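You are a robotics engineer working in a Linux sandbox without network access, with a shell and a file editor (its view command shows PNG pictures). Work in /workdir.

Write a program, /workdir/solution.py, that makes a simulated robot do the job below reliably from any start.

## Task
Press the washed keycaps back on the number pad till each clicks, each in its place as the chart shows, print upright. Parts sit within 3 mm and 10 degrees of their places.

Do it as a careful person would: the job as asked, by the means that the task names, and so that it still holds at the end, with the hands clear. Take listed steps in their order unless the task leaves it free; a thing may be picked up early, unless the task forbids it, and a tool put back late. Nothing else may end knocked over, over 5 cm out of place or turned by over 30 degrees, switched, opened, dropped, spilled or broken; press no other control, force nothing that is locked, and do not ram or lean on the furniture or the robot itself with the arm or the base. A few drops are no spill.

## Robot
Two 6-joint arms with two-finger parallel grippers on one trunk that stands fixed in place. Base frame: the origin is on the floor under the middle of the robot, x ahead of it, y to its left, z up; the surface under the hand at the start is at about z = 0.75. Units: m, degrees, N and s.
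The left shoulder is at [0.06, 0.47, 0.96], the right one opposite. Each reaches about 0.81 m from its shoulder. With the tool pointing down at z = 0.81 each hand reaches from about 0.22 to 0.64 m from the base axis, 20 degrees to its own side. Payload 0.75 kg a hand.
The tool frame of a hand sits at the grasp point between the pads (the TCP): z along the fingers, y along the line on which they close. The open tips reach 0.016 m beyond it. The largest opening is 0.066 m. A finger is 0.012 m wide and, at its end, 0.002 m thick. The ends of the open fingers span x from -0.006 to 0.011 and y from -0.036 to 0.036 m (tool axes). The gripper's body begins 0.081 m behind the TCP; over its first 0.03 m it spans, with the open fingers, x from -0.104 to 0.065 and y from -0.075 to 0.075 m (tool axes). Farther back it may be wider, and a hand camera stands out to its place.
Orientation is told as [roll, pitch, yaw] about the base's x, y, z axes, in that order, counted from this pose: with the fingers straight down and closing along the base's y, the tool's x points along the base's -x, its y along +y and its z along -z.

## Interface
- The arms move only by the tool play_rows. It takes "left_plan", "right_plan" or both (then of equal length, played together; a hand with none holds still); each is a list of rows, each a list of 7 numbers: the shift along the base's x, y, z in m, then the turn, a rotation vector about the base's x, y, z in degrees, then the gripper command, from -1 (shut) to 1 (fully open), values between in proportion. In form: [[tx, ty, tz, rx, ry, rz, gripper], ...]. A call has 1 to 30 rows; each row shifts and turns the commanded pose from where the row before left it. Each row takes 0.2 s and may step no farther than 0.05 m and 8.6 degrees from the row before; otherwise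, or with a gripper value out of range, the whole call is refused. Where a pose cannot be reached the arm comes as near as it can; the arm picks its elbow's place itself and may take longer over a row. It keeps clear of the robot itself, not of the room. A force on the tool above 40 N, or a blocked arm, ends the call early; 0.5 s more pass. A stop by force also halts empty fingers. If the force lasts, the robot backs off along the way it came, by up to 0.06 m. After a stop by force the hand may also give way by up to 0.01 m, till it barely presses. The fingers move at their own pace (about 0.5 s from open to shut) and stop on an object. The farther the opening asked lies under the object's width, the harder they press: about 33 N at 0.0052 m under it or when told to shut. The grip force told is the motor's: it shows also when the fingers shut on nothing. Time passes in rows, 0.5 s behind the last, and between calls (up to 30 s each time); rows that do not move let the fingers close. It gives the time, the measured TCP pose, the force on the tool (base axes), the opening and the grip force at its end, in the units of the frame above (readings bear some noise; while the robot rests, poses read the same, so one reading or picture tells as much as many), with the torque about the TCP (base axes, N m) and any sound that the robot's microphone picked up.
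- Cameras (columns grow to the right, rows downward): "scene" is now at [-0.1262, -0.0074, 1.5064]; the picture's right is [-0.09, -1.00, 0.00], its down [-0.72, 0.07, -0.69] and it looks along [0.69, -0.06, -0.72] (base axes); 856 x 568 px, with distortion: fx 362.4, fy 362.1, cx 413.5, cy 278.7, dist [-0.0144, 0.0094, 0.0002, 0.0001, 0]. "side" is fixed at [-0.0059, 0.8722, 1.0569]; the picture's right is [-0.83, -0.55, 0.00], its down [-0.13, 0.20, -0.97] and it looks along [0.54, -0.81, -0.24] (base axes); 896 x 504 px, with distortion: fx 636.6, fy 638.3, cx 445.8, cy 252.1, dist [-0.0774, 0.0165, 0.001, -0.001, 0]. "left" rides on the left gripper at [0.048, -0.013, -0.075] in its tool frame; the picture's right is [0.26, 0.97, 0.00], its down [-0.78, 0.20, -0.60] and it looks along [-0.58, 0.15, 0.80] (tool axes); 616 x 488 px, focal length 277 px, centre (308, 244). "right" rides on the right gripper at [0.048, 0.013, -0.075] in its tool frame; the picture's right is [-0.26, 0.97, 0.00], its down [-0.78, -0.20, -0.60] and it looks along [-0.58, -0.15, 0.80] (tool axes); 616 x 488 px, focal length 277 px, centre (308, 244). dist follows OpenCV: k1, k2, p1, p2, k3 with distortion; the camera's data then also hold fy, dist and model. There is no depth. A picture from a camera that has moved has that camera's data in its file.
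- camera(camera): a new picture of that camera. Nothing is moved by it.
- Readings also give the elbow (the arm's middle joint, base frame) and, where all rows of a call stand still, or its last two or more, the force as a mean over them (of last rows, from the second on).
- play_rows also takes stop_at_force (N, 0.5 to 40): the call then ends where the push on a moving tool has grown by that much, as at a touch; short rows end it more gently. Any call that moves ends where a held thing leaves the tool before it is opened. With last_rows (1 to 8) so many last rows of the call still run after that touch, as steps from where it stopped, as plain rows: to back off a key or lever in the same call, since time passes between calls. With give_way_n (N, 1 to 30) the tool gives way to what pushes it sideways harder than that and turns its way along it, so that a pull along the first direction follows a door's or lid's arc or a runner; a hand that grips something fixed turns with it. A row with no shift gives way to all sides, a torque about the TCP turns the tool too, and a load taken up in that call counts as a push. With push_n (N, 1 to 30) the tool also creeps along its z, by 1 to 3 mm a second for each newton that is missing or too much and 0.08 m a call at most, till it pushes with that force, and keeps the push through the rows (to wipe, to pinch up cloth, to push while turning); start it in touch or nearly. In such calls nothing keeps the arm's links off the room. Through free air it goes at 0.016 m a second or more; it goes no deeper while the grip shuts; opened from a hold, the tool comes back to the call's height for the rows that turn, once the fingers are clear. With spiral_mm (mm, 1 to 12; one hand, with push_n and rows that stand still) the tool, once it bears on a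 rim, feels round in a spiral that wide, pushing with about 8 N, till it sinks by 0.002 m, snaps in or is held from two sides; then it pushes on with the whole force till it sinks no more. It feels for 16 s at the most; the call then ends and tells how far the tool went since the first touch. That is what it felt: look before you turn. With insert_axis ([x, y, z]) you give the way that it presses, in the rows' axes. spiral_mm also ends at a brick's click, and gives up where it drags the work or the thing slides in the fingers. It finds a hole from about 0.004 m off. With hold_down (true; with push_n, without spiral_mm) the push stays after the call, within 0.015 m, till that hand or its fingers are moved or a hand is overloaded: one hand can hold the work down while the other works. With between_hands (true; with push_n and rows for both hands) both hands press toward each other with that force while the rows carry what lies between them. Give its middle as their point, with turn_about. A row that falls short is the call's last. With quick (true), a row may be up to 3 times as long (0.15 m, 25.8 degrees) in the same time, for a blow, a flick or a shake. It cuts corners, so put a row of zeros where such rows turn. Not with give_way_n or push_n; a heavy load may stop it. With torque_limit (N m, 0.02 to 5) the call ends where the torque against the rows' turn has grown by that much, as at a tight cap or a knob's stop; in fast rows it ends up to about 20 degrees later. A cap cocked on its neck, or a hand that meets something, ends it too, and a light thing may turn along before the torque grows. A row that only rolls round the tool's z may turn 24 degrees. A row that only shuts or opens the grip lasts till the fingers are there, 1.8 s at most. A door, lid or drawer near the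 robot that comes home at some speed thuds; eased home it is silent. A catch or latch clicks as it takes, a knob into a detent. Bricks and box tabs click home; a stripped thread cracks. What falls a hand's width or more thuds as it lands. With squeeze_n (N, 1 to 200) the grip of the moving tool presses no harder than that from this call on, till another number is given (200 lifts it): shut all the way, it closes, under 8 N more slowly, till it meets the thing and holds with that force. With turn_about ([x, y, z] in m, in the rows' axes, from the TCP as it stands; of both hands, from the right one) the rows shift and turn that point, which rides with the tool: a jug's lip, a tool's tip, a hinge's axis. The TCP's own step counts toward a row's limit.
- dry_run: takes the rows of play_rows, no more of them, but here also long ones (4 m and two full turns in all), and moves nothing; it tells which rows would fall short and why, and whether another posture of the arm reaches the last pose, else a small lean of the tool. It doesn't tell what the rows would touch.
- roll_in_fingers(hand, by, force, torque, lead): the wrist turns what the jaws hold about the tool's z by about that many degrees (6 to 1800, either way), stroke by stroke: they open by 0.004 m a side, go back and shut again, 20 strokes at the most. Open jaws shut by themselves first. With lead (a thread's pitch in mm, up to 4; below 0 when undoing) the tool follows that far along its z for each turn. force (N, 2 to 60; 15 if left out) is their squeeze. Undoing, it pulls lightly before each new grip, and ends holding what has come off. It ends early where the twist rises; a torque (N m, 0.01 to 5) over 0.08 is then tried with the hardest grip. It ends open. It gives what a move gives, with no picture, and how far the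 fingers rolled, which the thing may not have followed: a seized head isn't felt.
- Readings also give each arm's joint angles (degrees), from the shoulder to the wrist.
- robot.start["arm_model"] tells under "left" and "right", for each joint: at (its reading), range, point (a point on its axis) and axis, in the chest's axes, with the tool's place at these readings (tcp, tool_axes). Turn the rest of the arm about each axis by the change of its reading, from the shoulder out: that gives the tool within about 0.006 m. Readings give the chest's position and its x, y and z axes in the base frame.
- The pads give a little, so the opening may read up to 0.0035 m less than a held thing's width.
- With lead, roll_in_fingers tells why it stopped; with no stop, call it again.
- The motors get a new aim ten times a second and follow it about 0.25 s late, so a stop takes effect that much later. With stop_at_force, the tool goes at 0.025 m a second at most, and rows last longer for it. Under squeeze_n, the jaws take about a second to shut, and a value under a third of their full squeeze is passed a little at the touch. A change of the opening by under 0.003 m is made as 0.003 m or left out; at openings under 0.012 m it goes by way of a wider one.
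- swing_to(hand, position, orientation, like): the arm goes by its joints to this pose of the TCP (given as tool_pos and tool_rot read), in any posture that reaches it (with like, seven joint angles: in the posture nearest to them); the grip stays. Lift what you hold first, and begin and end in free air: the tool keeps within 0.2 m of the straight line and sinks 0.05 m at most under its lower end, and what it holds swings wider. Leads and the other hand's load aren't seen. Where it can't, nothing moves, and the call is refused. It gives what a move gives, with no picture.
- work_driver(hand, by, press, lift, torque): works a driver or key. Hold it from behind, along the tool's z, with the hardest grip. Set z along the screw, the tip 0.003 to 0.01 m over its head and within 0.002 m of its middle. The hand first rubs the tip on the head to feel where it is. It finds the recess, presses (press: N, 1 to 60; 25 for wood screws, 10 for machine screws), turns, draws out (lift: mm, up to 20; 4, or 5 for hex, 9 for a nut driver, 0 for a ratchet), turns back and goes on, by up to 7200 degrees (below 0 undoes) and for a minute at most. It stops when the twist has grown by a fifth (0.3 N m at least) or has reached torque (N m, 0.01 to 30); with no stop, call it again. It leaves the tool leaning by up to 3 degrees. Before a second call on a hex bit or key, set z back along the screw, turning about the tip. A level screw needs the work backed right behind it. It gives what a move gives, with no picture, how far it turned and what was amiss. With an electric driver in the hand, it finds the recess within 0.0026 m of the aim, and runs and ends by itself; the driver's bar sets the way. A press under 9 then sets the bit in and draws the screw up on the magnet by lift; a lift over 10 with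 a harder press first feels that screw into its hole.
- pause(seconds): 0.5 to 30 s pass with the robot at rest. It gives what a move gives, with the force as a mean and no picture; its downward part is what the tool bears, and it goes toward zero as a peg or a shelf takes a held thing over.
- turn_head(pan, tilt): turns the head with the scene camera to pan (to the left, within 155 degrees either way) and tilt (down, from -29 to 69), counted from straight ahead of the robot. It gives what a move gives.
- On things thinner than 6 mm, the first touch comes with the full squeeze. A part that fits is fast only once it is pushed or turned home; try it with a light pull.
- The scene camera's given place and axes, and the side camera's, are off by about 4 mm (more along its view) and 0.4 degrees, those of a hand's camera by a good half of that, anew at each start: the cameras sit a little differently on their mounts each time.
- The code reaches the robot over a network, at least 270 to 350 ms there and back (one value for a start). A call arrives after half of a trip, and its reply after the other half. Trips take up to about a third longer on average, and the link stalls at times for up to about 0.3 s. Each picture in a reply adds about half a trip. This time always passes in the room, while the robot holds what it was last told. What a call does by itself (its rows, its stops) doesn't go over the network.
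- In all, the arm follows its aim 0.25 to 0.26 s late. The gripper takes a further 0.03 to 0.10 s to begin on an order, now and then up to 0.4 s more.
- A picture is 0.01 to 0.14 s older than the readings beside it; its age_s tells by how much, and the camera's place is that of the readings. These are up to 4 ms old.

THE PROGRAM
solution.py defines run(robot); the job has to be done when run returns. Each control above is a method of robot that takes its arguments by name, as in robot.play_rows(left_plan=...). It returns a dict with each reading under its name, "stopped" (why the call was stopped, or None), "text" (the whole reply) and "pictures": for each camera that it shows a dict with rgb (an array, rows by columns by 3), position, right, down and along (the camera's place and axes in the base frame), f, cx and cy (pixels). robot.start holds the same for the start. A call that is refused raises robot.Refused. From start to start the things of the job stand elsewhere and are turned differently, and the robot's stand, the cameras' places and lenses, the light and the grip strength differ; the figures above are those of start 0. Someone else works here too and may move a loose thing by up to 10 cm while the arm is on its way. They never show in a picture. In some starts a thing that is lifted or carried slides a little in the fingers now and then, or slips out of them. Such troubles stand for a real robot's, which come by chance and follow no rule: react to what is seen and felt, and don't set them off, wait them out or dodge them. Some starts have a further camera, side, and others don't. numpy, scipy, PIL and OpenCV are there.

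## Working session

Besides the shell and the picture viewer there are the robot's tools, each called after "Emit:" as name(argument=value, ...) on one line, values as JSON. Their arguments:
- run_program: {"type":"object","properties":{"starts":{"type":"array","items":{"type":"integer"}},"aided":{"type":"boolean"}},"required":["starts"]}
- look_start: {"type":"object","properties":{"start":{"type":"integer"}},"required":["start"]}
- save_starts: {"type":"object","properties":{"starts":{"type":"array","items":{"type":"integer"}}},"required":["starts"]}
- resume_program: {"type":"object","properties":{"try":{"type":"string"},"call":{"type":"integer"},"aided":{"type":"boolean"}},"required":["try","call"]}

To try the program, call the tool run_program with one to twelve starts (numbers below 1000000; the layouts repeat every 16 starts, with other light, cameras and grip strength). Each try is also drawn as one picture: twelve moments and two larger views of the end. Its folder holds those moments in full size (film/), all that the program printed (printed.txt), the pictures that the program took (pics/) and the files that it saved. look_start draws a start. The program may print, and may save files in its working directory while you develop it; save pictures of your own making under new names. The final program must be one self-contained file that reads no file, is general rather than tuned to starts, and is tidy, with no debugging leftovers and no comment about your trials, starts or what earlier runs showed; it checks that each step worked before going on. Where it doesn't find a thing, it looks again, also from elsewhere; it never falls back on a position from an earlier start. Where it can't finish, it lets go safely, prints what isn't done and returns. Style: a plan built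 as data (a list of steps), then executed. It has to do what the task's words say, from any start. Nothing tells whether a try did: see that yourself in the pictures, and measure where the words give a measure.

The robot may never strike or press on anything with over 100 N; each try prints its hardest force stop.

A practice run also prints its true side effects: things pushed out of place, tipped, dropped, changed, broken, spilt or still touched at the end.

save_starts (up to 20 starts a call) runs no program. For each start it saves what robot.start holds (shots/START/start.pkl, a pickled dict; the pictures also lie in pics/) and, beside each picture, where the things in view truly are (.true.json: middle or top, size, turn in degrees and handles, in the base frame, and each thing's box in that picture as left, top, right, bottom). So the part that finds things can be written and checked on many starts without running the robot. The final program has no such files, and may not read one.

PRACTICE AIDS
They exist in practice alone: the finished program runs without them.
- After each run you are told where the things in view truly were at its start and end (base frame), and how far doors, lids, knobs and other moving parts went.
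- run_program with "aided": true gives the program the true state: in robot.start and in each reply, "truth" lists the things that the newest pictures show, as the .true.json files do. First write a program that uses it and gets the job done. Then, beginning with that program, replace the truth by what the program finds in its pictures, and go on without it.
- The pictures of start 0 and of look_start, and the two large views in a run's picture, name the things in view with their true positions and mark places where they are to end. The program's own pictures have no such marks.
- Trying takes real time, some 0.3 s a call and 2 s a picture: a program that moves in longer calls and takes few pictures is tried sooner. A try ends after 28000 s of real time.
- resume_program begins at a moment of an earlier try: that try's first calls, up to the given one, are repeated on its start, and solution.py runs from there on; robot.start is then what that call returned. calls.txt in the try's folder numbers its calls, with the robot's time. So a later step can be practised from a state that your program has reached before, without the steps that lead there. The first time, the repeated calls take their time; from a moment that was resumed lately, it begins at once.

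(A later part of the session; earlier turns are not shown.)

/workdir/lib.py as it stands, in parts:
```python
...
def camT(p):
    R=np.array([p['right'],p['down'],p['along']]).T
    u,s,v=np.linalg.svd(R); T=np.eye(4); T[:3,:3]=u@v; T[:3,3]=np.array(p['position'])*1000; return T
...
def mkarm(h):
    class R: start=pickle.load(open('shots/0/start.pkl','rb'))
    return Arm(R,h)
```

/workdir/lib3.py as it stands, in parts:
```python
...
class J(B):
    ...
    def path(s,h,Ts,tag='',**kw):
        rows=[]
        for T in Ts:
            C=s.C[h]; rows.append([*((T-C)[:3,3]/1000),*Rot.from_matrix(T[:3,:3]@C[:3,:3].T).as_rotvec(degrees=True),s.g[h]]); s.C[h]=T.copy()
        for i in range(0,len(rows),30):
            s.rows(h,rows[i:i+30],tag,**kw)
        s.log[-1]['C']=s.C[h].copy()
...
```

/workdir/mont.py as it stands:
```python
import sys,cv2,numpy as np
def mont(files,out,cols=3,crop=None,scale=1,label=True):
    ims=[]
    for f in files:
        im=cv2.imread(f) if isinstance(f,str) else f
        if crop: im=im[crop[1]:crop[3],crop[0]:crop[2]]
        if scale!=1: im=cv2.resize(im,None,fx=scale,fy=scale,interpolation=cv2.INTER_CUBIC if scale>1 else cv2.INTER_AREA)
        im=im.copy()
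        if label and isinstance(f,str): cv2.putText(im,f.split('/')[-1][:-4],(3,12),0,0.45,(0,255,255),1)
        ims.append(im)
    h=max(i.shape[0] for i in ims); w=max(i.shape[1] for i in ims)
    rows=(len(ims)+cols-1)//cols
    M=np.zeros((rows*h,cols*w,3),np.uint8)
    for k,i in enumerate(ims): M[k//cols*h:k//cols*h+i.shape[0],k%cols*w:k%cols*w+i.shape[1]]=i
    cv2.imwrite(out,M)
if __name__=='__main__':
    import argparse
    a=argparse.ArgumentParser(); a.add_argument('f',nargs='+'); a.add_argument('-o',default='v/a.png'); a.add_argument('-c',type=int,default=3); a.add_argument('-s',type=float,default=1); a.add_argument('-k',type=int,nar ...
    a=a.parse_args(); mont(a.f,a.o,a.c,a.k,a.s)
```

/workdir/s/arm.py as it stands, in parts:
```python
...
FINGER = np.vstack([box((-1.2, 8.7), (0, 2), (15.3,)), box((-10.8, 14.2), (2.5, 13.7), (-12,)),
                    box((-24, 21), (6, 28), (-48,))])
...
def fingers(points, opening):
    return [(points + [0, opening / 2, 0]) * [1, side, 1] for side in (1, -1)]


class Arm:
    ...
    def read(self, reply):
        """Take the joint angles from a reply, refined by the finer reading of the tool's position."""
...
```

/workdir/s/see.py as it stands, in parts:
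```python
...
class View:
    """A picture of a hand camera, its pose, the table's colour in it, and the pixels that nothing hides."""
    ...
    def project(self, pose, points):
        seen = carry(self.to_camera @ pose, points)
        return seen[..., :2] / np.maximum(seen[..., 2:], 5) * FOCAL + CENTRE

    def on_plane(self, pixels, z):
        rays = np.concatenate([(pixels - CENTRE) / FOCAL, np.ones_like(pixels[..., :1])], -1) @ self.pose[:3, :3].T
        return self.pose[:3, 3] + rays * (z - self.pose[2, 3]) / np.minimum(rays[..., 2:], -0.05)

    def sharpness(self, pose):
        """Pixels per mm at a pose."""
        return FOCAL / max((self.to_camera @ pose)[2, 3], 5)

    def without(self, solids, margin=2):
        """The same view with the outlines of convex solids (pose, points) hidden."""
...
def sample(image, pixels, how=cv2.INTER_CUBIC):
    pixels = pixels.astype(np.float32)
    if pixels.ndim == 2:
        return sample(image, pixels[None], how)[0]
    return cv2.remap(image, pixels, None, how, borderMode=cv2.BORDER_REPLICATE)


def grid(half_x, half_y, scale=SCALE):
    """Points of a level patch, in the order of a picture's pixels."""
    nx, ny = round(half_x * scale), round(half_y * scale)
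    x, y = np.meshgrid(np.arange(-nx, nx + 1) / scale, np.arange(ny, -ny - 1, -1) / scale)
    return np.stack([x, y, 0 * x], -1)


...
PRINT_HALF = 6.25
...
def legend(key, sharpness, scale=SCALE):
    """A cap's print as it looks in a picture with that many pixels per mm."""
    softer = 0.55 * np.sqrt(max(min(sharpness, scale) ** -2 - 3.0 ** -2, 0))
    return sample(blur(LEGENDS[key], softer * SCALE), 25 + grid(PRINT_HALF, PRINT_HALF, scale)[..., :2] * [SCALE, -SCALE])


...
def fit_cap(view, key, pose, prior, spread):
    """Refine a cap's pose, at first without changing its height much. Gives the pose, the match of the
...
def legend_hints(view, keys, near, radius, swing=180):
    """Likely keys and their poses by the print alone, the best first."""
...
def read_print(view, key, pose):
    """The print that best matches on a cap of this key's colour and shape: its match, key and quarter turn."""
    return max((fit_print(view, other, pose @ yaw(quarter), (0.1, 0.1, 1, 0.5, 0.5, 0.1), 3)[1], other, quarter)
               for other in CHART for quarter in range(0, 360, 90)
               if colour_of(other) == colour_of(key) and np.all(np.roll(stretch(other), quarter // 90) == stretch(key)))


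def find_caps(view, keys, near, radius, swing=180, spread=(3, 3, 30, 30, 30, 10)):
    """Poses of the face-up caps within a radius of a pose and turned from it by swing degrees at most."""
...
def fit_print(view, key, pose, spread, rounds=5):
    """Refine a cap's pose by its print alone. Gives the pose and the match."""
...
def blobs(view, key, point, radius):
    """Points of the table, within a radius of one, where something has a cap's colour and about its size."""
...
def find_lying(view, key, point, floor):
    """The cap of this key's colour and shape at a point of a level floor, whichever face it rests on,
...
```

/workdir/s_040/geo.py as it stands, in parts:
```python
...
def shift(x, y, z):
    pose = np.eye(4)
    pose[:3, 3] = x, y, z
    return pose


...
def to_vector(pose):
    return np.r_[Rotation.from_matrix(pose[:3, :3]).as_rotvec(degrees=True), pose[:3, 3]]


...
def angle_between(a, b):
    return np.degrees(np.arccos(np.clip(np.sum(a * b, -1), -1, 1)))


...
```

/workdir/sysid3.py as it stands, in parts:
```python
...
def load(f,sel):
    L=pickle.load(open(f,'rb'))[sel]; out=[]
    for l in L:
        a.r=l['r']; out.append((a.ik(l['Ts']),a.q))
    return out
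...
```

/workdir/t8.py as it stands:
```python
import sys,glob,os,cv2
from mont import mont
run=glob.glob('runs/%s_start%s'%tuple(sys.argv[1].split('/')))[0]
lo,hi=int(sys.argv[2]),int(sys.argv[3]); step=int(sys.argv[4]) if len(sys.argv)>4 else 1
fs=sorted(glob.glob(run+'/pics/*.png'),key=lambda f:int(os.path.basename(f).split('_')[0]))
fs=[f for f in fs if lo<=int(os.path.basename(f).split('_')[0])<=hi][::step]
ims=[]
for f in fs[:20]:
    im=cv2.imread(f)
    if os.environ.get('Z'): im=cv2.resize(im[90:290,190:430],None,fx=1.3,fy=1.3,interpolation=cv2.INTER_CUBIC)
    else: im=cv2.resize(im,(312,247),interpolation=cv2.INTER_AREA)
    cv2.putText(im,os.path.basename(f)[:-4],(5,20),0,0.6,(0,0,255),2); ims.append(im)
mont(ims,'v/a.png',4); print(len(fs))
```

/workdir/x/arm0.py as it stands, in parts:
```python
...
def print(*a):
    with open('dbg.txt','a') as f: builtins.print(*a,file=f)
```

View /workdir/v/a.png

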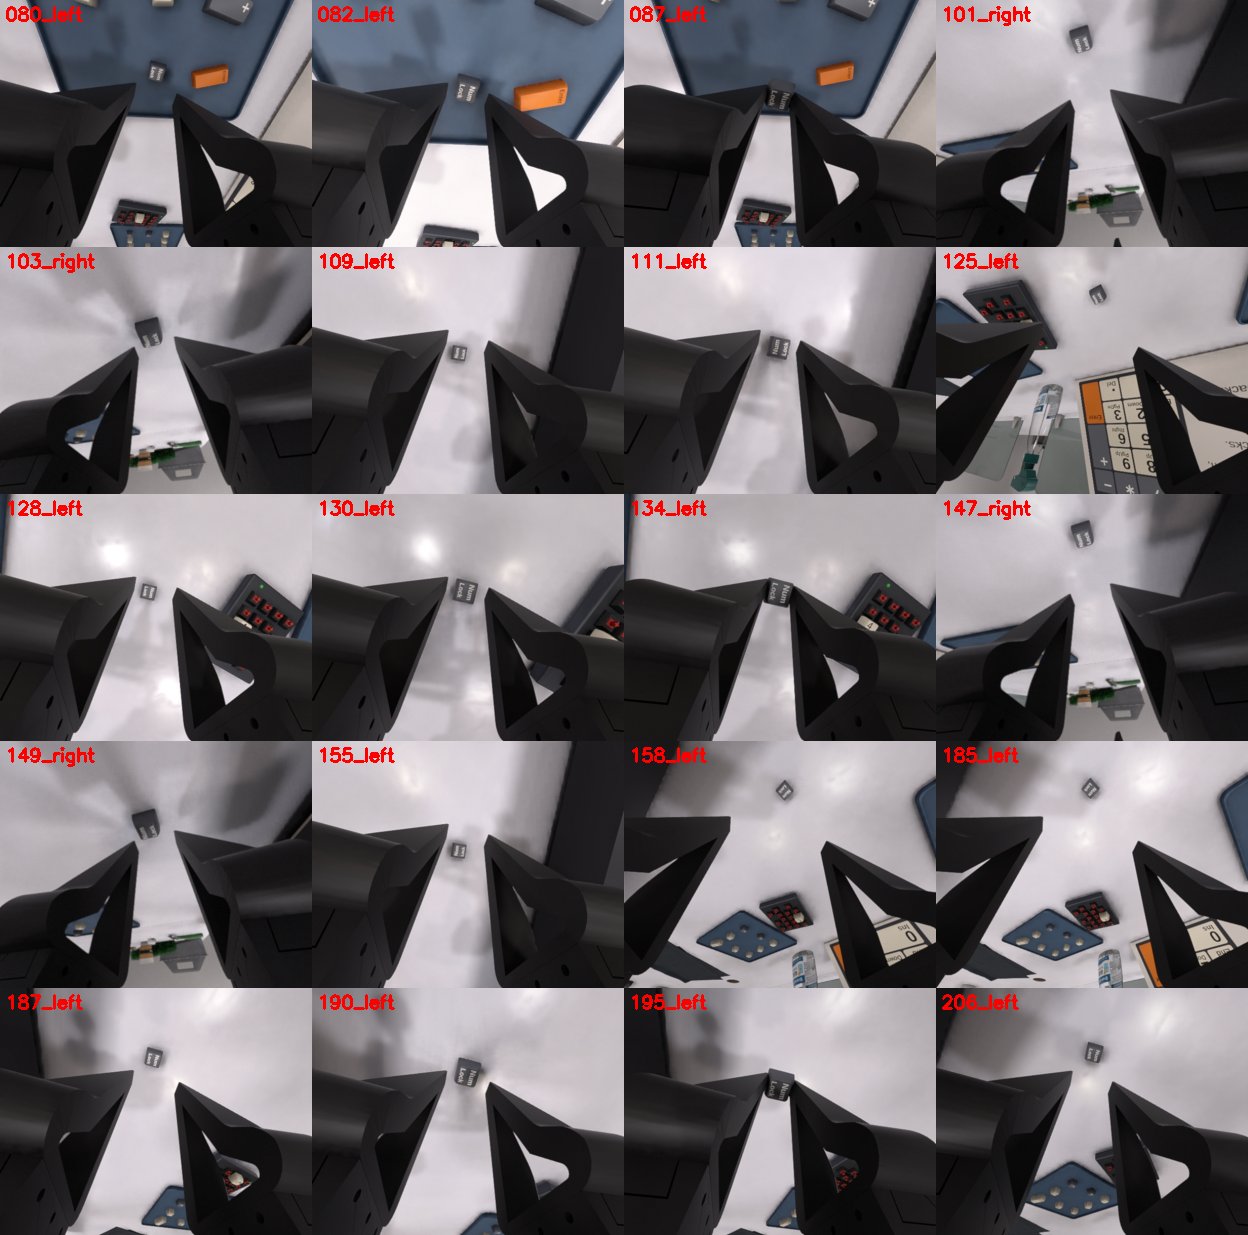

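```bash
cd /workdir && python3 - <<'E'
import glob,os,cv2,numpy as np,json
fs=sorted(glob.glob('runs/045_start100/pics/*.png'),key=lambda f:int(os.path.basename(f).split('_')[0]))
for f in fs[4:330]:
    im=cv2.imread(f)
    if im.shape[0]!=488: continue
    c=im[120:230,270:350].astype(int)
    o=((c[...,2]-c[...,0])>90).sum()
    j=json.load(open(f[:-3]+'json'))
    if o>300: print(os.path.basename(f),o,j['position'],j['along'])
E
```

```text
034_left.png 1217 [0.5499, 0.4627, 0.926] [0.1017, -0.5881, -0.8024]
096_left.png 903 [0.4665, 0.385, 0.9116] [0.6436, 0.1005, -0.7587]
103_left.png 388 [0.4642, 0.3823, 0.9133] [0.6232, 0.0904, -0.7768]
485_left.png 3361 [0.5316, 0.4589, 0.8463] [0.4576, -0.6925, -0.5578]
511_left.png 3146 [0.5258, 0.4561, 0.8462] [0.4932, -0.6685, -0.5566]
536_left.png 1685 [0.5875, 0.3669, 0.9186] [-0.3028, 0.4201, -0.8554]
538_left.png 1856 [0.5908, 0.3648, 0.8711] [-0.3098, 0.3963, -0.8643]
555_left.png 1581 [0.5885, 0.3647, 0.9209] [-0.3291, 0.3807, -0.8641]
565_right.png 1167 [0.2464, -0.0141, 0.9151] [0.5732, 0.1522, -0.8051]
567_right.png 3306 [0.2491, 0.0004, 0.8576] [0.5652, 0.1901, -0.8027]
572_right.png 3600 [0.2485, -0.0017, 0.9135] [0.5662, 0.1652, -0.8076]
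582_right.png 1703 [0.2778, -0.1231, 0.9148] [0.1543, 0.5712, -0.8062]
584_right.png 3478 [0.281, -0.1243, 0.8554] [0.1295, 0.6051, -0.7855]
590_right.png 3914 [0.2801, -0.1265, 0.9135] [0.1321, 0.5898, -0.7967]
601_right.png 1775 [0.2567, -0.0315, 0.9168] [0.4198, 0.4174, -0.8059]
603_right.png 3108 [0.2579, -0.0354, 0.8565] [0.3908, 0.4625, -0.7958]
609_right.png 3785 [0.2596, -0.0352, 0.9146] [0.3996, 0.4636, -0.7908]
619_right.png 1909 [0.2785, -0.1215, 0.9154] [0.1547, 0.5772, -0.8017]
621_right.png 3151 [0.2812, -0.1239, 0.8561] [0.1193, 0.6085, -0.7846]
627_right.png 3530 [0.2805, -0.1249, 0.9134] [0.1296, 0.6004, -0.7892]
637_right.png 1888 [0.2576, -0.0303, 0.9149] [0.4157, 0.4216, -0.8059]
639_right.png 3338 [0.2567, -0.0303, 0.858] [0.3843, 0.4691, -0.7951]
643_right.png 4040 [0.2559, -0.0328, 0.9145] [0.3863, 0.4495, -0.8054]
653_right.png 1795 [0.2797, -0.1229, 0.9149] [0.1528, 0.5749, -0.8037]
655_right.png 3065 [0.2824, -0.1237, 0.8564] [0.1191, 0.6109, -0.7827]
659_right.png 3273 [0.2823, -0.125, 0.9141] [0.1202, 0.6047, -0.7873]
670_right.png 1690 [0.2572, -0.0282, 0.9148] [0.4168, 0.4225, -0.8048]
672_right.png 2810 [0.2595, -0.032, 0.8567] [0.3848, 0.4696, -0.7945]
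678_right.png 3687 [0.2607, -0.0327, 0.9148] [0.3881, 0.4609, -0.7981]
688_right.png 1884 [0.2796, -0.121, 0.914] [0.1531, 0.577, -0.8023]
690_right.png 3236 [0.2814, -0.1228, 0.8557] [0.1131, 0.6077, -0.7861]
696_right.png 4076 [0.2816, -0.1239, 0.9142] [0.1216, 0.5989, -0.7915]
707_right.png 1837 [0.2579, -0.0302, 0.9145] [0.4168, 0.419, -0.8066]
709_right.png 3428 [0.2611, -0.0336, 0.8567] [0.3916, 0.4666, -0.793]
713_right.png 4145 [0.2607, -0.0337, 0.9144] [0.3889, 0.4629, -0.7966]
723_right.png 1832 [0.2801, -0.1213, 0.9147] [0.1589, 0.5778, -0.8005]
725_right.png 3113 [0.2808, -0.1224, 0.8553] [0.1247, 0.6096, -0.7828]
729_right.png 3999 [0.2821, -0.1229, 0.9127] [0.1412, 0.6071, -0.782]
739_right.png 1828 [0.2602, -0.028, 0.9148] [0.4246, 0.4195, -0.8023]
741_right.png 2896 [0.262, -0.031, 0.8576] [0.3924, 0.4653, -0.7935]
746_right.png 3497 [0.2615, -0.0319, 0.914] [0.4007, 0.4579, -0.7936]
756_right.png 1811 [0.2797, -0.1219, 0.915] [0.1588, 0.5784, -0.8002]
758_right.png 3260 [0.2804, -0.1238, 0.8556] [0.1312, 0.6079, -0.7831]
762_right.png 4090 [0.2801, -0.1249, 0.9133] [0.1409, 0.6007, -0.7869]
772_right.png 1813 [0.2584, -0.0299, 0.9148] [0.4192, 0.419, -0.8054]
774_right.png 2837 [0.2598, -0.0326, 0.8555] [0.3963, 0.4659, -0.7911]
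780_right.png 3794 [0.2601, -0.0344, 0.9144] [0.4012, 0.4608, -0.7917]
791_right.png 1844 [0.2784, -0.1232, 0.9144] [0.1528, 0.5758, -0.8032]
793_right.png 3353 [0.2811, -0.1239, 0.8559] [0.1198, 0.6091, -0.7839]
799_right.png 3651 [0.2815, -0.1258, 0.9139] [0.1288, 0.5959, -0.7927]
809_right.png 1904 [0.2594, -0.0298, 0.9157] [0.4227, 0.4162, -0.8049]
811_right.png 2781 [0.2593, -0.0333, 0.8583] [0.3948, 0.4678, -0.7908]
815_right.png 3944 [0.2602, -0.033, 0.914] [0.4047, 0.4636, -0.7883]
825_right.png 1899 [0.2799, -0.1229, 0.9151] [0.1525, 0.5761, -0.803]
828_right.png 3246 [0.2813, -0.1237, 0.8565] [0.1257, 0.6129, -0.7801]
832_right.png 3282 [0.2818, -0.1245, 0.9135] [0.1336, 0.6081, -0.7826]
842_right.png 1825 [0.2587, -0.0321, 0.915] [0.4209, 0.4184, -0.8048]
844_right.png 3240 [0.2591, -0.0353, 0.8575] [0.3923, 0.4648, -0.7937]
848_right.png 3739 [0.2587, -0.0366, 0.9146] [0.3966, 0.4552, -0.7972]
858_right.png 1786 [0.2804, -0.1216, 0.9158] [0.155, 0.5754, -0.8031]
860_right.png 3002 [0.2823, -0.122, 0.8551] [0.1216, 0.6099, -0.783]
864_right.png 3656 [0.2835, -0.1235, 0.914] [0.1306, 0.5965, -0.7919]
875_right.png 1842 [0.2575, -0.0307, 0.9169] [0.4207, 0.419, -0.8047]
877_right.png 3449 [0.2591, -0.0337, 0.858] [0.3928, 0.4653, -0.7931]
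881_right.png 3928 [0.2594, -0.0346, 0.915] [0.4009, 0.455, -0.7952]
891_right.png 1804 [0.2797, -0.1218, 0.9155] [0.1596, 0.5741, -0.8031]
893_right.png 3161 [0.2823, -0.1225, 0.8569] [0.1259, 0.6097, -0.7826]
897_right.png 3157 [0.283, -0.1236, 0.9142] [0.1406, 0.6008, -0.787]
907_right.png 1811 [0.2571, -0.0311, 0.9151] [0.418, 0.4205, -0.8052]
909_right.png 3382 [0.2594, -0.034, 0.8583] [0.3945, 0.4627, -0.794]
915_right.png 3926 [0.2606, -0.0348, 0.9159] [0.3964, 0.4511, -0.7996]
926_right.png 1803 [0.2812, -0.1194, 0.9149] [0.156, 0.5813, -0.7986]
928_right.png 3680 [0.2835, -0.1206, 0.8563] [0.1252, 0.6104, -0.7822]
934_right.png 3957 [0.284, -0.1211, 0.915] [0.1286, 0.6018, -0.7881]
943_right.png 1857 [0.2582, -0.0305, 0.9156] [0.4194, 0.4261, -0.8016]
945_right.png 3106 [0.2598, -0.0327, 0.8562] [0.3911, 0.4719, -0.7901]
949_right.png 4070 [0.2602, -0.0332, 0.9141] [0.3955, 0.4569, -0.7967]
959_right.png 1829 [0.2804, -0.1193, 0.9155] [0.1552, 0.58, -0.7996]
961_right.png 3015 [0.2844, -0.1209, 0.8559] [0.1271, 0.6093, -0.7826]
965_right.png 3818 [0.2853, -0.1209, 0.9128] [0.1295, 0.6015, -0.7884]
976_right.png 1913 [0.2579, -0.0298, 0.9148] [0.4259, 0.4197, -0.8016]
978_right.png 2972 [0.2597, -0.0306, 0.8567] [0.4057, 0.4631, -0.7879]
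986_right.png 3998 [0.2603, -0.031, 0.9152] [0.4037, 0.4498, -0.7967]
996_right.png 1812 [0.2811, -0.1208, 0.9155] [0.1646, 0.58, -0.7979]
998_right.png 3360 [0.2822, -0.1206, 0.857] [0.1238, 0.6135, -0.7799]
1002_right.png 3846 [0.2838, -0.1216, 0.9153] [0.1417, 0.5965, -0.7899]
1011_right.png 1803 [0.2591, -0.0268, 0.9162] [0.423, 0.425, -0.8003]
1013_right.png 2992 [0.2626, -0.0295, 0.8579] [0.3806, 0.4879, -0.7855]
1017_right.png 3354 [0.2629, -0.0307, 0.9137] [0.3804, 0.4649, -0.7994]
1028_right.png 1743 [0.2795, -0.1189, 0.9149] [0.1594, 0.5795, -0.7992]
1030_right.png 3503 [0.2816, -0.1209, 0.8566] [0.1382, 0.6112, -0.7793]
1036_right.png 3892 [0.2823, -0.1207, 0.9149] [0.1493, 0.6046, -0.7824]
1046_right.png 1766 [0.2605, -0.0278, 0.9164] [0.417, 0.4294, -0.8011]
1048_right.png 3103 [0.2611, -0.0308, 0.8593] [0.3932, 0.4695, -0.7905]
1052_right.png 3860 [0.2619, -0.0305, 0.9166] [0.3984, 0.4577, -0.7948]
1062_right.png 1917 [0.2816, -0.1195, 0.9153] [0.1629, 0.5802, -0.7981]
1064_right.png 3298 [0.2837, -0.1199, 0.8575] [0.1298, 0.6178, -0.7755]
1069_right.png 4023 [0.285, -0.1195, 0.9141] [0.1406, 0.6103, -0.7795]
1080_right.png 1795 [0.26, -0.0277, 0.9166] [0.4201, 0.4296, -0.7993]
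1082_right.png 2941 [0.2633, -0.0277, 0.8601] [0.3886, 0.4799, -0.7866]
1086_right.png 3846 [0.2632, -0.0281, 0.9155] [0.3819, 0.4695, -0.7961]
1096_right.png 1864 [0.2809, -0.12, 0.916] [0.1568, 0.5806, -0.799]
1098_right.png 3217 [0.2833, -0.1215, 0.8574] [0.1392, 0.6215, -0.7709]
1102_right.png 3958 [0.2827, -0.123, 0.9151] [0.1336, 0.6066, -0.7837]
1112_right.png 1871 [0.2597, -0.0275, 0.9161] [0.4202, 0.42, -0.8043]
1114_right.png 3077 [0.2593, -0.0297, 0.8596] [0.4008, 0.4666, -0.7885]
1118_right.png 3798 [0.2603, -0.0307, 0.917] [0.3992, 0.4457, -0.8013]
1128_right.png 1801 [0.281, -0.1196, 0.9159] [0.1587, 0.5788, -0.7999]
1130_right.png 3550 [0.2831, -0.1198, 0.8577] [0.1334, 0.6212, -0.7721]
1134_right.png 3757 [0.2835, -0.1197, 0.9153] [0.1375, 0.6048, -0.7844]
1145_right.png 1729 [0.2619, -0.0279, 0.9173] [0.4203, 0.4244, -0.802]
1147_right.png 3276 [0.2619, -0.0305, 0.8582] [0.4002, 0.4671, -0.7885]
1152_right.png 3597 [0.2619, -0.0311, 0.9178] [0.3989, 0.4519, -0.798]
1162_right.png 1848 [0.2809, -0.1183, 0.9169] [0.1618, 0.578, -0.7998]
1164_right.png 3531 [0.2838, -0.1181, 0.8583] [0.1355, 0.6147, -0.7771]
1169_right.png 3559 [0.2831, -0.1187, 0.9156] [0.1335, 0.5946, -0.7929]
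1179_right.png 1754 [0.2604, -0.0257, 0.9165] [0.4192, 0.4259, -0.8017]
1181_right.png 2966 [0.2614, -0.0289, 0.859] [0.3843, 0.4777, -0.79]
1186_right.png 3944 [0.2623, -0.0284, 0.9171] [0.3837, 0.4648, -0.7979]
1197_right.png 1753 [0.2818, -0.1163, 0.916] [0.156, 0.5838, -0.7967]
1199_right.png 3459 [0.2837, -0.1166, 0.8575] [0.144, 0.6183, -0.7726]
1203_right.png 3377 [0.2843, -0.1173, 0.9161] [0.1468, 0.6025, -0.7845]
1213_right.png 1716 [0.2597, -0.0242, 0.9164] [0.4216, 0.4273, -0.7998]
1215_right.png 3016 [0.2615, -0.0259, 0.8587] [0.3894, 0.4778, -0.7875]
1224_right.png 3680 [0.2616, -0.027, 0.9184] [0.3873, 0.4506, -0.8043]
1234_right.png 1653 [0.2815, -0.1167, 0.9183] [0.1613, 0.5815, -0.7974]
1236_right.png 3239 [0.2822, -0.1173, 0.858] [0.1442, 0.6208, -0.7706]
1240_right.png 3970 [0.2831, -0.1194, 0.9174] [0.1488, 0.6012, -0.7851]
1250_right.png 1694 [0.2597, -0.0232, 0.9174] [0.4179, 0.4299, -0.8004]
1252_right.png 3077 [0.2619, -0.025, 0.8597] [0.4015, 0.4702, -0.786]
1258_right.png 3910 [0.2631, -0.0252, 0.9188] [0.3978, 0.4506, -0.7992]
1269_right.png 1636 [0.2815, -0.116, 0.9177] [0.1613, 0.5827, -0.7966]
1271_right.png 3609 [0.2831, -0.1156, 0.8594] [0.1418, 0.6172, -0.774]
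1275_right.png 3632 [0.2845, -0.1167, 0.9171] [0.15, 0.595, -0.7896]
1284_right.png 1549 [0.261, -0.023, 0.9174] [0.4237, 0.431, -0.7967]
1286_right.png 2993 [0.2648, -0.0265, 0.8604] [0.394, 0.4695, -0.7901]
1290_right.png 3745 [0.2654, -0.0257, 0.9194] [0.3902, 0.4544, -0.8008]
1300_right.png 1667 [0.2811, -0.1173, 0.9184] [0.1651, 0.5814, -0.7966]
1302_right.png 3328 [0.2848, -0.1165, 0.8588] [0.1343, 0.614, -0.7778]
1306_right.png 3489 [0.2845, -0.1184, 0.919] [0.1324, 0.5927, -0.7945]
1316_right.png 1353 [0.2615, -0.0212, 0.9184] [0.4232, 0.4302, -0.7974]
1318_right.png 3005 [0.2613, -0.0252, 0.862] [0.3917, 0.4703, -0.7908]
1322_right.png 3714 [0.2626, -0.0256, 0.916] [0.392, 0.4532, -0.8006]
1333_right.png 1444 [0.2815, -0.1136, 0.9177] [0.1598, 0.5856, -0.7947]
1335_right.png 3417 [0.2821, -0.1161, 0.8592] [0.1454, 0.6107, -0.7785]
1340_right.png 3774 [0.2843, -0.1158, 0.9172] [0.1563, 0.5987, -0.7856]
1349_right.png 1567 [0.2618, -0.0217, 0.9193] [0.4218, 0.4314, -0.7975]
1351_right.png 2888 [0.2627, -0.0225, 0.8613] [0.392, 0.4806, -0.7845]
1361_right.png 3755 [0.2648, -0.0238, 0.92] [0.3961, 0.4569, -0.7964]
1371_right.png 1444 [0.2846, -0.1138, 0.919] [0.1606, 0.5877, -0.793]
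1373_right.png 3471 [0.2866, -0.1134, 0.8607] [0.1364, 0.6157, -0.7761]
1378_right.png 3179 [0.287, -0.1156, 0.9194] [0.1403, 0.5925, -0.7932]
1388_right.png 1468 [0.2621, -0.0199, 0.9192] [0.4232, 0.4331, -0.7958]
1390_right.png 2828 [0.2628, -0.0206, 0.8629] [0.3988, 0.4834, -0.7793]
1396_right.png 3839 [0.264, -0.0226, 0.9189] [0.3998, 0.4543, -0.796]
1406_right.png 1510 [0.2822, -0.1138, 0.9189] [0.1621, 0.5876, -0.7927]
1408_right.png 3476 [0.2843, -0.1138, 0.8609] [0.1283, 0.6214, -0.773]
1415_right.png 3486 [0.2859, -0.1156, 0.9178] [0.1408, 0.5955, -0.7909]
1425_right.png 1687 [0.2601, -0.0213, 0.9184] [0.4246, 0.4335, -0.7949]
1427_right.png 2999 [0.2631, -0.0216, 0.8596] [0.3905, 0.4826, -0.784]
1432_right.png 3766 [0.2649, -0.0219, 0.9185] [0.3948, 0.4542, -0.7986]
1442_right.png 1594 [0.2831, -0.1127, 0.9182] [0.16, 0.5852, -0.7949]
1444_right.png 3547 [0.286, -0.1126, 0.8606] [0.1394, 0.6205, -0.7717]
1448_right.png 3688 [0.2864, -0.1154, 0.9183] [0.1433, 0.5911, -0.7938]
1458_right.png 1429 [0.262, -0.0214, 0.9191] [0.4213, 0.4364, -0.7951]
1460_right.png 2995 [0.2627, -0.0234, 0.8603] [0.4006, 0.4776, -0.7819]
1468_right.png 3870 [0.2651, -0.0225, 0.918] [0.4048, 0.4616, -0.7893]
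1479_right.png 1394 [0.2823, -0.1125, 0.9176] [0.161, 0.5889, -0.7919]
1481_right.png 3798 [0.2841, -0.1128, 0.86] [0.138, 0.6236, -0.7695]
1486_right.png 4160 [0.2862, -0.112, 0.9173] [0.1494, 0.6097, -0.7785]
1496_right.png 1533 [0.2597, -0.0217, 0.9189] [0.419, 0.4383, -0.7951]
1498_right.png 3001 [0.2624, -0.0238, 0.8606] [0.3972, 0.4821, -0.781]
1502_right.png 3665 [0.2626, -0.0234, 0.9187] [0.3999, 0.4599, -0.7928]
1512_right.png 1506 [0.2831, -0.1128, 0.9176] [0.1618, 0.5844, -0.7952]
1514_right.png 3436 [0.2842, -0.112, 0.8594] [0.1428, 0.6135, -0.7767]
1519_right.png 3347 [0.2866, -0.1126, 0.9177] [0.1558, 0.5956, -0.7881]
1529_right.png 1809 [0.2607, -0.0224, 0.9182] [0.42, 0.4357, -0.7961]
1531_right.png 3021 [0.2645, -0.0188, 0.8597] [0.4069, 0.4651, -0.7862]
1535_right.png 3911 [0.265, -0.0169, 0.9189] [0.4082, 0.4463, -0.7963]
1545_right.png 1240 [0.2831, -0.1102, 0.9186] [0.1626, 0.5896, -0.7911]
1548_right.png 3724 [0.2839, -0.1112, 0.8605] [0.1518, 0.6196, -0.7701]
1552_right.png 3795 [0.2835, -0.1115, 0.9177] [0.1586, 0.5985, -0.7852]
1562_right.png 1811 [0.2621, -0.0207, 0.9181] [0.4197, 0.4347, -0.7968]
1564_right.png 2799 [0.2646, -0.0164, 0.863] [0.4035, 0.4747, -0.7822]
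1572_right.png 3832 [0.2659, -0.018, 0.9189] [0.4065, 0.4476, -0.7965]
1582_right.png 1618 [0.2817, -0.1143, 0.9179] [0.161, 0.5857, -0.7944]
1584_right.png 3530 [0.2857, -0.1135, 0.8603] [0.1265, 0.6225, -0.7724]
1590_right.png 3589 [0.285, -0.1141, 0.9174] [0.1307, 0.6028, -0.7871]
1600_right.png 1580 [0.2605, -0.0214, 0.9179] [0.4145, 0.4371, -0.7982]
1602_right.png 2690 [0.2617, -0.0244, 0.8608] [0.3951, 0.4789, -0.7839]
1610_right.png 3319 [0.264, -0.0245, 0.919] [0.4024, 0.457, -0.7932]
1620_right.png 1479 [0.2799, -0.1155, 0.9196] [0.1538, 0.5881, -0.7941]
1622_right.png 3410 [0.2829, -0.1156, 0.8609] [0.129, 0.6263, -0.7688]
1627_right.png 3772 [0.2848, -0.1164, 0.918] [0.1388, 0.6069, -0.7825]
1638_right.png 1427 [0.2597, -0.0225, 0.9213] [0.4117, 0.4412, -0.7974]
1640_right.png 2940 [0.2611, -0.025, 0.8635] [0.3897, 0.4787, -0.7868]
1644_right.png 4008 [0.2626, -0.0253, 0.9199] [0.3899, 0.4564, -0.7997]
1654_right.png 1436 [0.2828, -0.1148, 0.9194] [0.1586, 0.5898, -0.7918]
1656_right.png 3599 [0.2832, -0.1146, 0.8601] [0.1414, 0.6156, -0.7753]
1661_right.png 3954 [0.2846, -0.1137, 0.9174] [0.147, 0.6008, -0.7857]
1671_right.png 1414 [0.2619, -0.0218, 0.9186] [0.4155, 0.4407, -0.7957]
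1673_right.png 2963 [0.264, -0.025, 0.8629] [0.3873, 0.478, -0.7883]
1682_right.png 4011 [0.2652, -0.0244, 0.9211] [0.3924, 0.4621, -0.7952]
1692_right.png 1094 [0.2838, -0.1117, 0.9201] [0.1612, 0.5921, -0.7896]
1694_right.png 3598 [0.284, -0.1128, 0.8612] [0.1492, 0.6231, -0.7678]
1707_right.png 3626 [0.2855, -0.1135, 0.9188] [0.1561, 0.6071, -0.7792]
1718_right.png 1245 [0.2618, -0.0216, 0.92] [0.4193, 0.4434, -0.7922]
1720_right.png 2975 [0.263, -0.0231, 0.8635] [0.3959, 0.4832, -0.7808]
1725_right.png 3866 [0.2634, -0.0238, 0.9209] [0.3963, 0.4605, -0.7943]
1735_right.png 1459 [0.2844, -0.114, 0.9189] [0.1567, 0.5908, -0.7915]
1737_right.png 3624 [0.286, -0.1138, 0.862] [0.1243, 0.6227, -0.7725]
1748_right.png 3898 [0.2876, -0.1141, 0.9174] [0.1296, 0.604, -0.7864]
1758_right.png 1409 [0.2608, -0.0233, 0.9183] [0.4211, 0.4322, -0.7975]
1760_right.png 2955 [0.26, -0.025, 0.86] [0.4067, 0.4675, -0.7849]
1765_right.png 3806 [0.2609, -0.0263, 0.9161] [0.3957, 0.4374, -0.8076]
1775_right.png 1357 [0.283, -0.1142, 0.9184] [0.1607, 0.5855, -0.7946]
1777_right.png 3116 [0.2811, -0.1169, 0.8596] [0.1487, 0.6095, -0.7786]
1781_right.png 3662 [0.2834, -0.1158, 0.9177] [0.165, 0.5981, -0.7842]
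1791_right.png 1442 [0.2617, -0.0238, 0.9176] [0.4194, 0.4339, -0.7973]
1793_right.png 3050 [0.2641, -0.0287, 0.861] [0.3816, 0.4912, -0.7831]
1799_right.png 3797 [0.2648, -0.0287, 0.9193] [0.3781, 0.4744, -0.795]
```

```bash
cd /workdir && cat s/dbg.py; cat sm.sh; grep -n "#dbg" s/job.py s/arm.py s/plan.py | cut -c1-220
```

```text
import pickle, builtins, time as _time  #dbg
np.set_printoptions(suppress=True, linewidth=200, precision=2)  #dbg
cv2.setNumThreads(1)  #dbg
_T0 = _time.time()  #dbg
def dbg(*a):  #dbg
    with open('dbg.txt', 'a') as f: builtins.print(*a, file=f)  #dbg
_LOOKS = [0]  #dbg
def log(kind, **kw):  #dbg
    if kind == 'look':  #dbg
        kw['sum'] = int(kw.pop('rgb').sum()); _LOOKS[0] += 1; dbg('    look', _LOOKS[0], kw['hand'], 't=%d' % (_time.time() - _T0))  #dbg
    with open('log.pkl', 'ab') as f: pickle.dump(dict(kind=kind, **kw), f)  #dbg
_CALLS = [0]  #dbg
class Counting:  #dbg
    def __init__(self, robot): self._r = robot; self.start = robot.start; self.Refused = robot.Refused  #dbg
    def __getattr__(self, name):  #dbg
        def call(**kw):  #dbg
            _CALLS[0] += 1; return getattr(self._r, name)(**kw)  #dbg
        return call  #dbg
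def checkpoint(job):  #dbg
    state = {k: v for k, v in job.__dict__.items() if k not in ('robot', 'arms')}  #dbg
    for k, v in state.items():  #dbg
        if isinstance(v, Arm): state[k] = ('ARM', v.hand)  #dbg
        if isinstance(v, dict) and v and isinstance(next(iter(v)), Arm): state[k] = {('ARM', a.hand): p for a, p in v.items()}  #dbg
    arms = [{k: v for k, v in a.__dict__.items() if k not in ('robot', 'reply')} for a in job.arms]  #dbg
    with open('states.pkl', 'ab') as f: f.write(zlib.compress(pickle.dumps((_CALLS[0], state, arms)), 1).hex().encode() + b'\n')  #dbg
    return _CALLS[0]  #dbg
def restore(robot, folder, call):  #dbg
    states = [pickle.loads(zlib.decompress(bytes.fromhex(l))) for l in open('/workdir/runs/%s/states.pkl' % folder)]  #dbg
    _CALLS[0], state, arms = [s for s in states if s[0] == call][-1]  #dbg
    now = robot.start; robot.start = pickle.load(open('/workdir/shots/0/start.pkl', 'rb'))  #dbg
    job = Job(robot); robot.start = now  #dbg
    for a, d in zip(job.arms, arms): a.__dict__.update(d)  #dbg
    arm = lambda k: job.arms[k[1] == 'right'] if isinstance(k, tuple) and k[:1] == ('ARM',) else k  #dbg
    for k, v in state.items(): setattr(job, k, {arm(a): p for a, p in v.items()} if isinstance(v, dict) else arm(v) if isinstance(v, tuple) and isinstance(v[0], str) else v)  #dbg
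    job.setbacks = collections.Counter(job.setbacks)  #dbg
    return job  #dbg
#!/bin/bash
# compact summary of a run's log
for r in "$@"; do echo "== $r"
awk '/^ROUTE/{printf "\n%d %s %s %s q%s l%s %s", NR,$2,$4,substr($5,1,1),$6,$7,($8=="None"?"":"relay"); g=0} /grasp error/{g++} /crowded/{printf " CROWD"} /held /&&/tip/{d=$NF; sub(/\]/,"",d); if(d=="")d=$(NF-1); printf " g%d d%.1f m%s",g,d,$4} /^    over/{printf " o"} /contact/{printf " c"} /press /{printf " p%s%s",$2,($NF=="click"?"*":"")} /RETRY/{printf " RETRY"} /NO CLICK/{$1="";$2="";$3="";printf " NOCLICK%s",$0} /ON STEM/{$1="";$2="";printf " STEM%s",$0} /FINGERTIP/{printf " f"} /^TROUBLE/{printf " !%d:%s",NR,substr($0,9,70)} /heard/{match($0,/heard: [a-z, ]*/); printf " {%s}",substr($0,RSTART+7,RLENGTH-7)} /^STRAY/{printf "\n%d %s",NR,$0} END{print ""}' runs/$r/dbg.txt | sed 's/  */ /g'; done
s/job.py:83:        dbg('trays', [t.mean(0) for t in self.trays], 'pad', self.pad_hint, 'wall', self.wall)  #dbg
s/job.py:106:                    dbg('PAD', to_vector(pad))  #dbg
s/job.py:144:        dbg('CAPS', len(self.caps))  #dbg
s/job.py:167:        dbg('STRAY search', key, self.last_seen.get(key))  #dbg
s/job.py:255:        dbg('      held', key, 'match %.2f share %.2f' % (match, share), to_vector(inv(before) @ pose), 'opening', arm.opening, 'tip', carry(inv(pose) @ arm.pose, TIP))  #dbg
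s/job.py:256:        log('held', key=key, before=before, pose=pose)  #dbg
s/job.py:269:        dbg('      track %.2f' % match, to_vector(inv(before) @ pose)[2:5])  #dbg
s/job.py:283:        log('pad', before=before, pose=pad, seated=set(self.seated))  #dbg
s/job.py:290:        dbg('    MARKS', {k: round(float(m[0]), 2) for k, m in marks.items() if m[0] < 0.8}, len(marks))  #dbg
s/job.py:336:        dbg('ROUTE', key, 'cost %.1f' % cost, arm.hand, grip.quarter, '%d%s' % (grip.lean, '/%d' % grip.aside if grip.aside else ''), None if spot is None else to_vector(spot), 't=%d' % (_time.time() - _T0))
s/job.py:350:            dbg('      grasp error', error, error @ tool[:3, :3])  #dbg
s/job.py:391:        dbg('STRAY clear', key, 'cost %.1f' % cost, carry(inv(self.pads[arm]), middle), carry(inv(self.pads[arm]) @ tool, TIP), heading(inv(self.pads[arm]) @ tool))  #dbg
s/job.py:401:        arm.look()  #dbg
s/job.py:403:        dbg('      opening', arm.opening)  #dbg
s/job.py:432:            dbg('      down', lower, error, arm.reply[arm.hand + '_contact_force'])  #dbg
s/job.py:475:            dbg('    over', np.array([x, y, z]), to_vector(off)[:3])  #dbg
s/job.py:483:                    dbg('      steer', error)  #dbg
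s/job.py:507:            dbg('    contact', error, arm.reply[arm.hand + '_contact_force'], arm.opening)  #dbg
s/job.py:520:        dbg('    NO CLICK at', off)  #dbg
s/job.py:540:                    dbg('    FINGERTIP', error)  #dbg
s/job.py:544:            dbg('    slide', slide)  #dbg
s/job.py:577:                dbg('    crowded')  #dbg
s/job.py:584:            dbg('RETRY', key)  #dbg
s/job.py:599:        dbg('CHECK', checkpoint(self))  #dbg
s/job.py:640:        dbg('STRAY inspect', off, self.doubtful)  #dbg
s/job.py:662:        arm.look()  #dbg
s/job.py:700:            dbg('TROUBLE', trouble, '' if isinstance(trouble, Trouble) else __import__('traceback').format_exc())  #dbg
s/job.py:703:            if 'not to be found' in str(trouble): return False  #dbg
s/job.py:715:    robot = Counting(robot)  #dbg
s/job.py:716:    failures = 0  #dbg
s/job.py:721:            failures += 1  #dbg
s/job.py:722:            if failures > 1: break  #dbg
s/arm.py:82:        self.reply = reply  #dbg
s/arm.py:97:        note = [l for l in reply['text'].split('\n') if not l.startswith(('time', 'left', 'right', 'chest', 'head', 'heard: snap'))]  #dbg
s/arm.py:98:        if note: dbg('      NOTE', note, self.opening, carry(self.pose, TIP))  #dbg
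s/arm.py:151:        log('move', hand=self.hand, start=start, goal=goal, end=self.joints, middle=middle, half=half, count=count, force=self.reply[self.hand + '_contact_force'])  #dbg
s/arm.py:191:        dbg('      press', force, self.reply[self.hand + '_contact_force'], 'opening', self.opening, 'click' * self.clicked)  #dbg
s/arm.py:213:        log('look', hand=self.hand, pose=self.pose, mount=self.mount, opening=self.opening, rgb=rgb, white=self.white)  #dbg
s/arm.py:235:        dbg('   mount', self.hand, to_vector(inv(self.pose) @ pose), np.median(abs(offsets)).round(2), np.mean(abs(offsets) < 0.7).round(2))  #dbg
```

```bash
cd /workdir && cat > t9.py <<'E'
exec(open('lib.py').read())
def raw(run,name,opening=28):
    f=f'runs/{run}/pics/{name}'; j=json.load(open(f+'.json')); rgb=cv2.imread(f+'.png')[...,::-1]
    T=camT(j); arm=mkarm(name.split('_')[1]); tool=T@inv(arm.mount)
    v=View(rgb,T,None).without([(tool,fi) for fi in fingers(FINGER,opening)],3)
    v.white=np.median(v.rgb[v.free*v.grey>np.median(v.grey[v.free>0])],0)
    return v,tool
if __name__=='__main__':
  for a,b in (('101_right','103_right'),('147_right','149_right')):
    v,tool=raw('045_start107',a)
    p=v.on_plane(np.array([287.,80]),762)
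    found=find_caps(v,['lock'],shift(*p[:2],760.4),25); cap=found['lock']; print(a,to_vector(cap), 'tool z',tool[:3,2])
    v,tool=raw('045_start107',b)
    near=shift(0,0,760.36-cap[2,3])@cap
    print('slant',angle_between((v.pose[:3,3]-near[:3,3])/norm(v.pose[:3,3]-near[:3,3]),near[:3,2]), v.project(near,np.zeros(3)))
    hints=legend_hints(v,['lock'],near,4,0)
    print(len(hints))
    for k,h in hints:
        pose,m,s=fit_cap(v,k,h,h,(3,3,30,30,30,10)); print(to_vector(h),to_vector(pose),m,s, read_print(v,k,pose))
    print(find_caps(v,['lock'],near,4,0)); bl=blobs(v,'lock',near[:2,3],25); print(bl); 
    if bl: print(find_lying(v,'lock',bl[0],748))
E
python3 t9.py; Z=1 python3 t8.py 045/107 101 150
```

```text
      found lock match 0.82 share 0.97 sharp 2.2 [ -0.62   2.79 -88.81 290.86  72.36 762.82]
101_right [ -0.62   2.79 -88.81 290.86  72.36 762.82] tool z [-0.    0.34 -0.94]
slant 41.75433896952498 [300.38 174.83]
1
[ -0.62   2.79 -88.81 293.27  76.41 760.36] [ -0.39   2.8  -89.   293.02  72.68 764.07] 0.6945678 0.96 (np.float32(0.69467556), 'lock', 0)
{}
[array([292.86,  66.36])]
      reads lock 0.69
      lying lock | 0.92 t96 h-92 z748 | 0.86 t178 h-179 z745
{'lock': array([[  0.03,  -1.  ,   0.04, 293.05],
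       [ -0.12,   0.04,   0.99,  79.13],
       [ -0.99,  -0.04,  -0.12, 756.5 ],
       [  0.  ,   0.  ,   0.  ,   1.  ]])}
      found lock match 0.82 share 0.97 sharp 2.2 [ -0.63   2.84 -89.71 286.    75.67 762.77]
147_right [ -0.63   2.84 -89.71 286.    75.67 762.77] tool z [-0.    0.34 -0.94]
slant 41.30766626948854 [294.36 171.68]
1
[ -0.63   2.84 -89.71 288.48  79.19 760.35] [ -0.66   2.78 -89.75 287.91  75.86 763.72] 0.70146763 0.9473684210526315 (np.float32(0.70157254), 'lock', 0)
{}
[array([286.  ,  69.67])]
      reads lock 0.70
      lying lock | 0.92 t97 h-94 z748 | 0.88 t178 h179 z745
{'lock': array([[  0.05,  -1.  ,   0.07, 288.02],
       [ -0.14,   0.06,   0.99,  82.03],
       [ -0.99,  -0.06,  -0.13, 756.39],
       [  0.  ,   0.  ,   0.  ,   1.  ]])}
10
```

View /workdir/v/a.png

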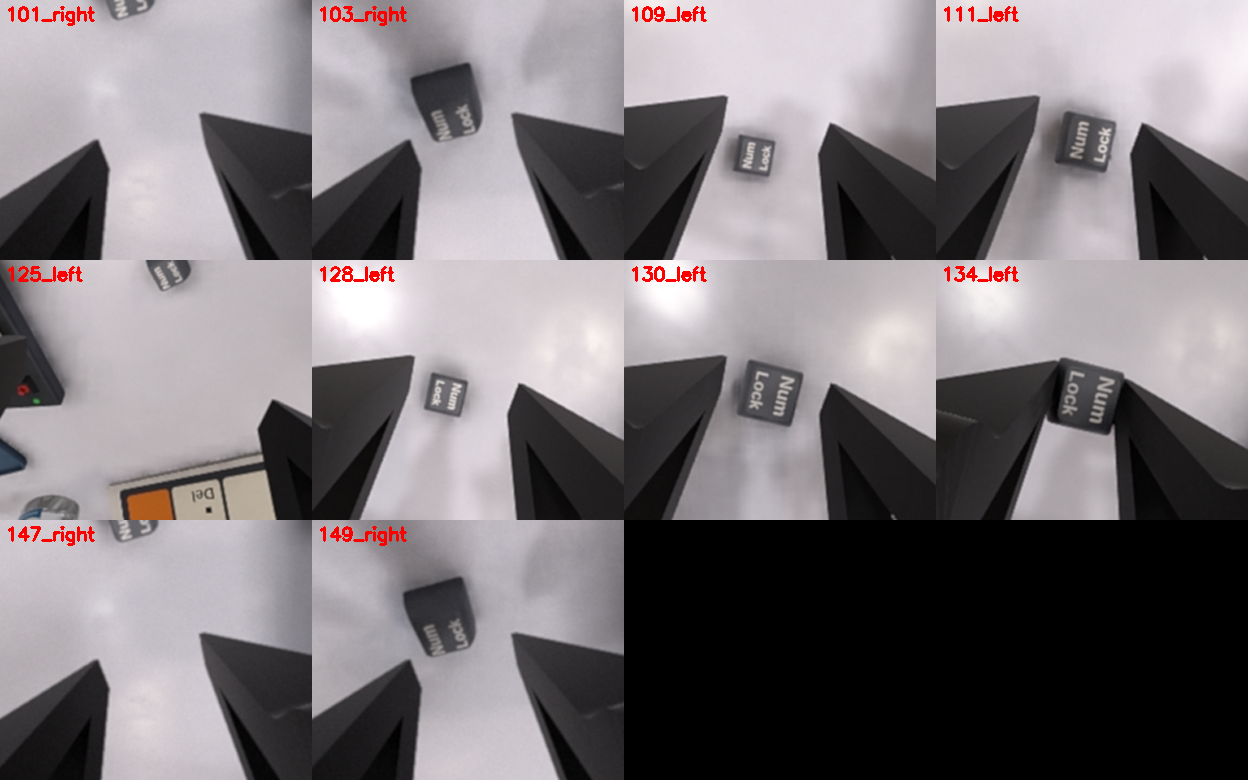

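```bash
cd /workdir && cat > t10.py <<'E'
__name__='x'
exec(open('t9.py').read()); VERB=False
ims=[]
for a,b in (('101_right','103_right'),('147_right','149_right'),('128_left','130_left')):
    v,tool=raw('045_start107',a)
    p=v.on_plane(np.array([287.,80]) if 'right' in a else np.array([293.,193]),762)
    cap=find_caps(v,['lock'],shift(*p[:2],760.4),25)['lock']
    v,tool=raw('045_start107',b)
    near=shift(0,0,760.36-cap[2,3])@cap
    k,h=legend_hints(v,['lock'],near,4,0)[0]
    pose,m,s=fit_cap(v,k,h,h,(3,3,30,30,30,10))
    p2,m2=fit_print(v,k,pose,(20,20,5,2,2,5),10); print(m,m2,to_vector(inv(pose)@p2),v.sharpness(pose))
    for q in pose,p2:
        patch=sample(v.grey,v.project(q,grid(PRINT_HALF,PRINT_HALF)))
        ims.append(cv2.cvtColor(cv2.resize(np.clip(patch*1.5,0,255).astype(np.uint8),(306,306),interpolation=cv2.INTER_CUBIC),cv2.COLOR_GRAY2BGR))
    pat=legend(k,v.sharpness(pose))
    ims.append(cv2.cvtColor(cv2.resize(np.clip(60+pat*100,0,255).astype(np.uint8),(306,306),interpolation=cv2.INTER_CUBIC),cv2.COLOR_GRAY2BGR))
mont(ims,'v/a.png',3)
E
python3 t10.py
```

```text
0.6945678 0.6937109 [-0.5  -0.01  0.33  0.05 -0.01  0.05] 2.667965424377914
0.70146763 0.7012815 [-0.15  0.1   0.2   0.01  0.01  0.01] 2.6740549638805478
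0.8899109 0.8942227 [-3.16 -2.16 -0.12 -0.03 -0.13  1.45] 2.6151728636936644
```

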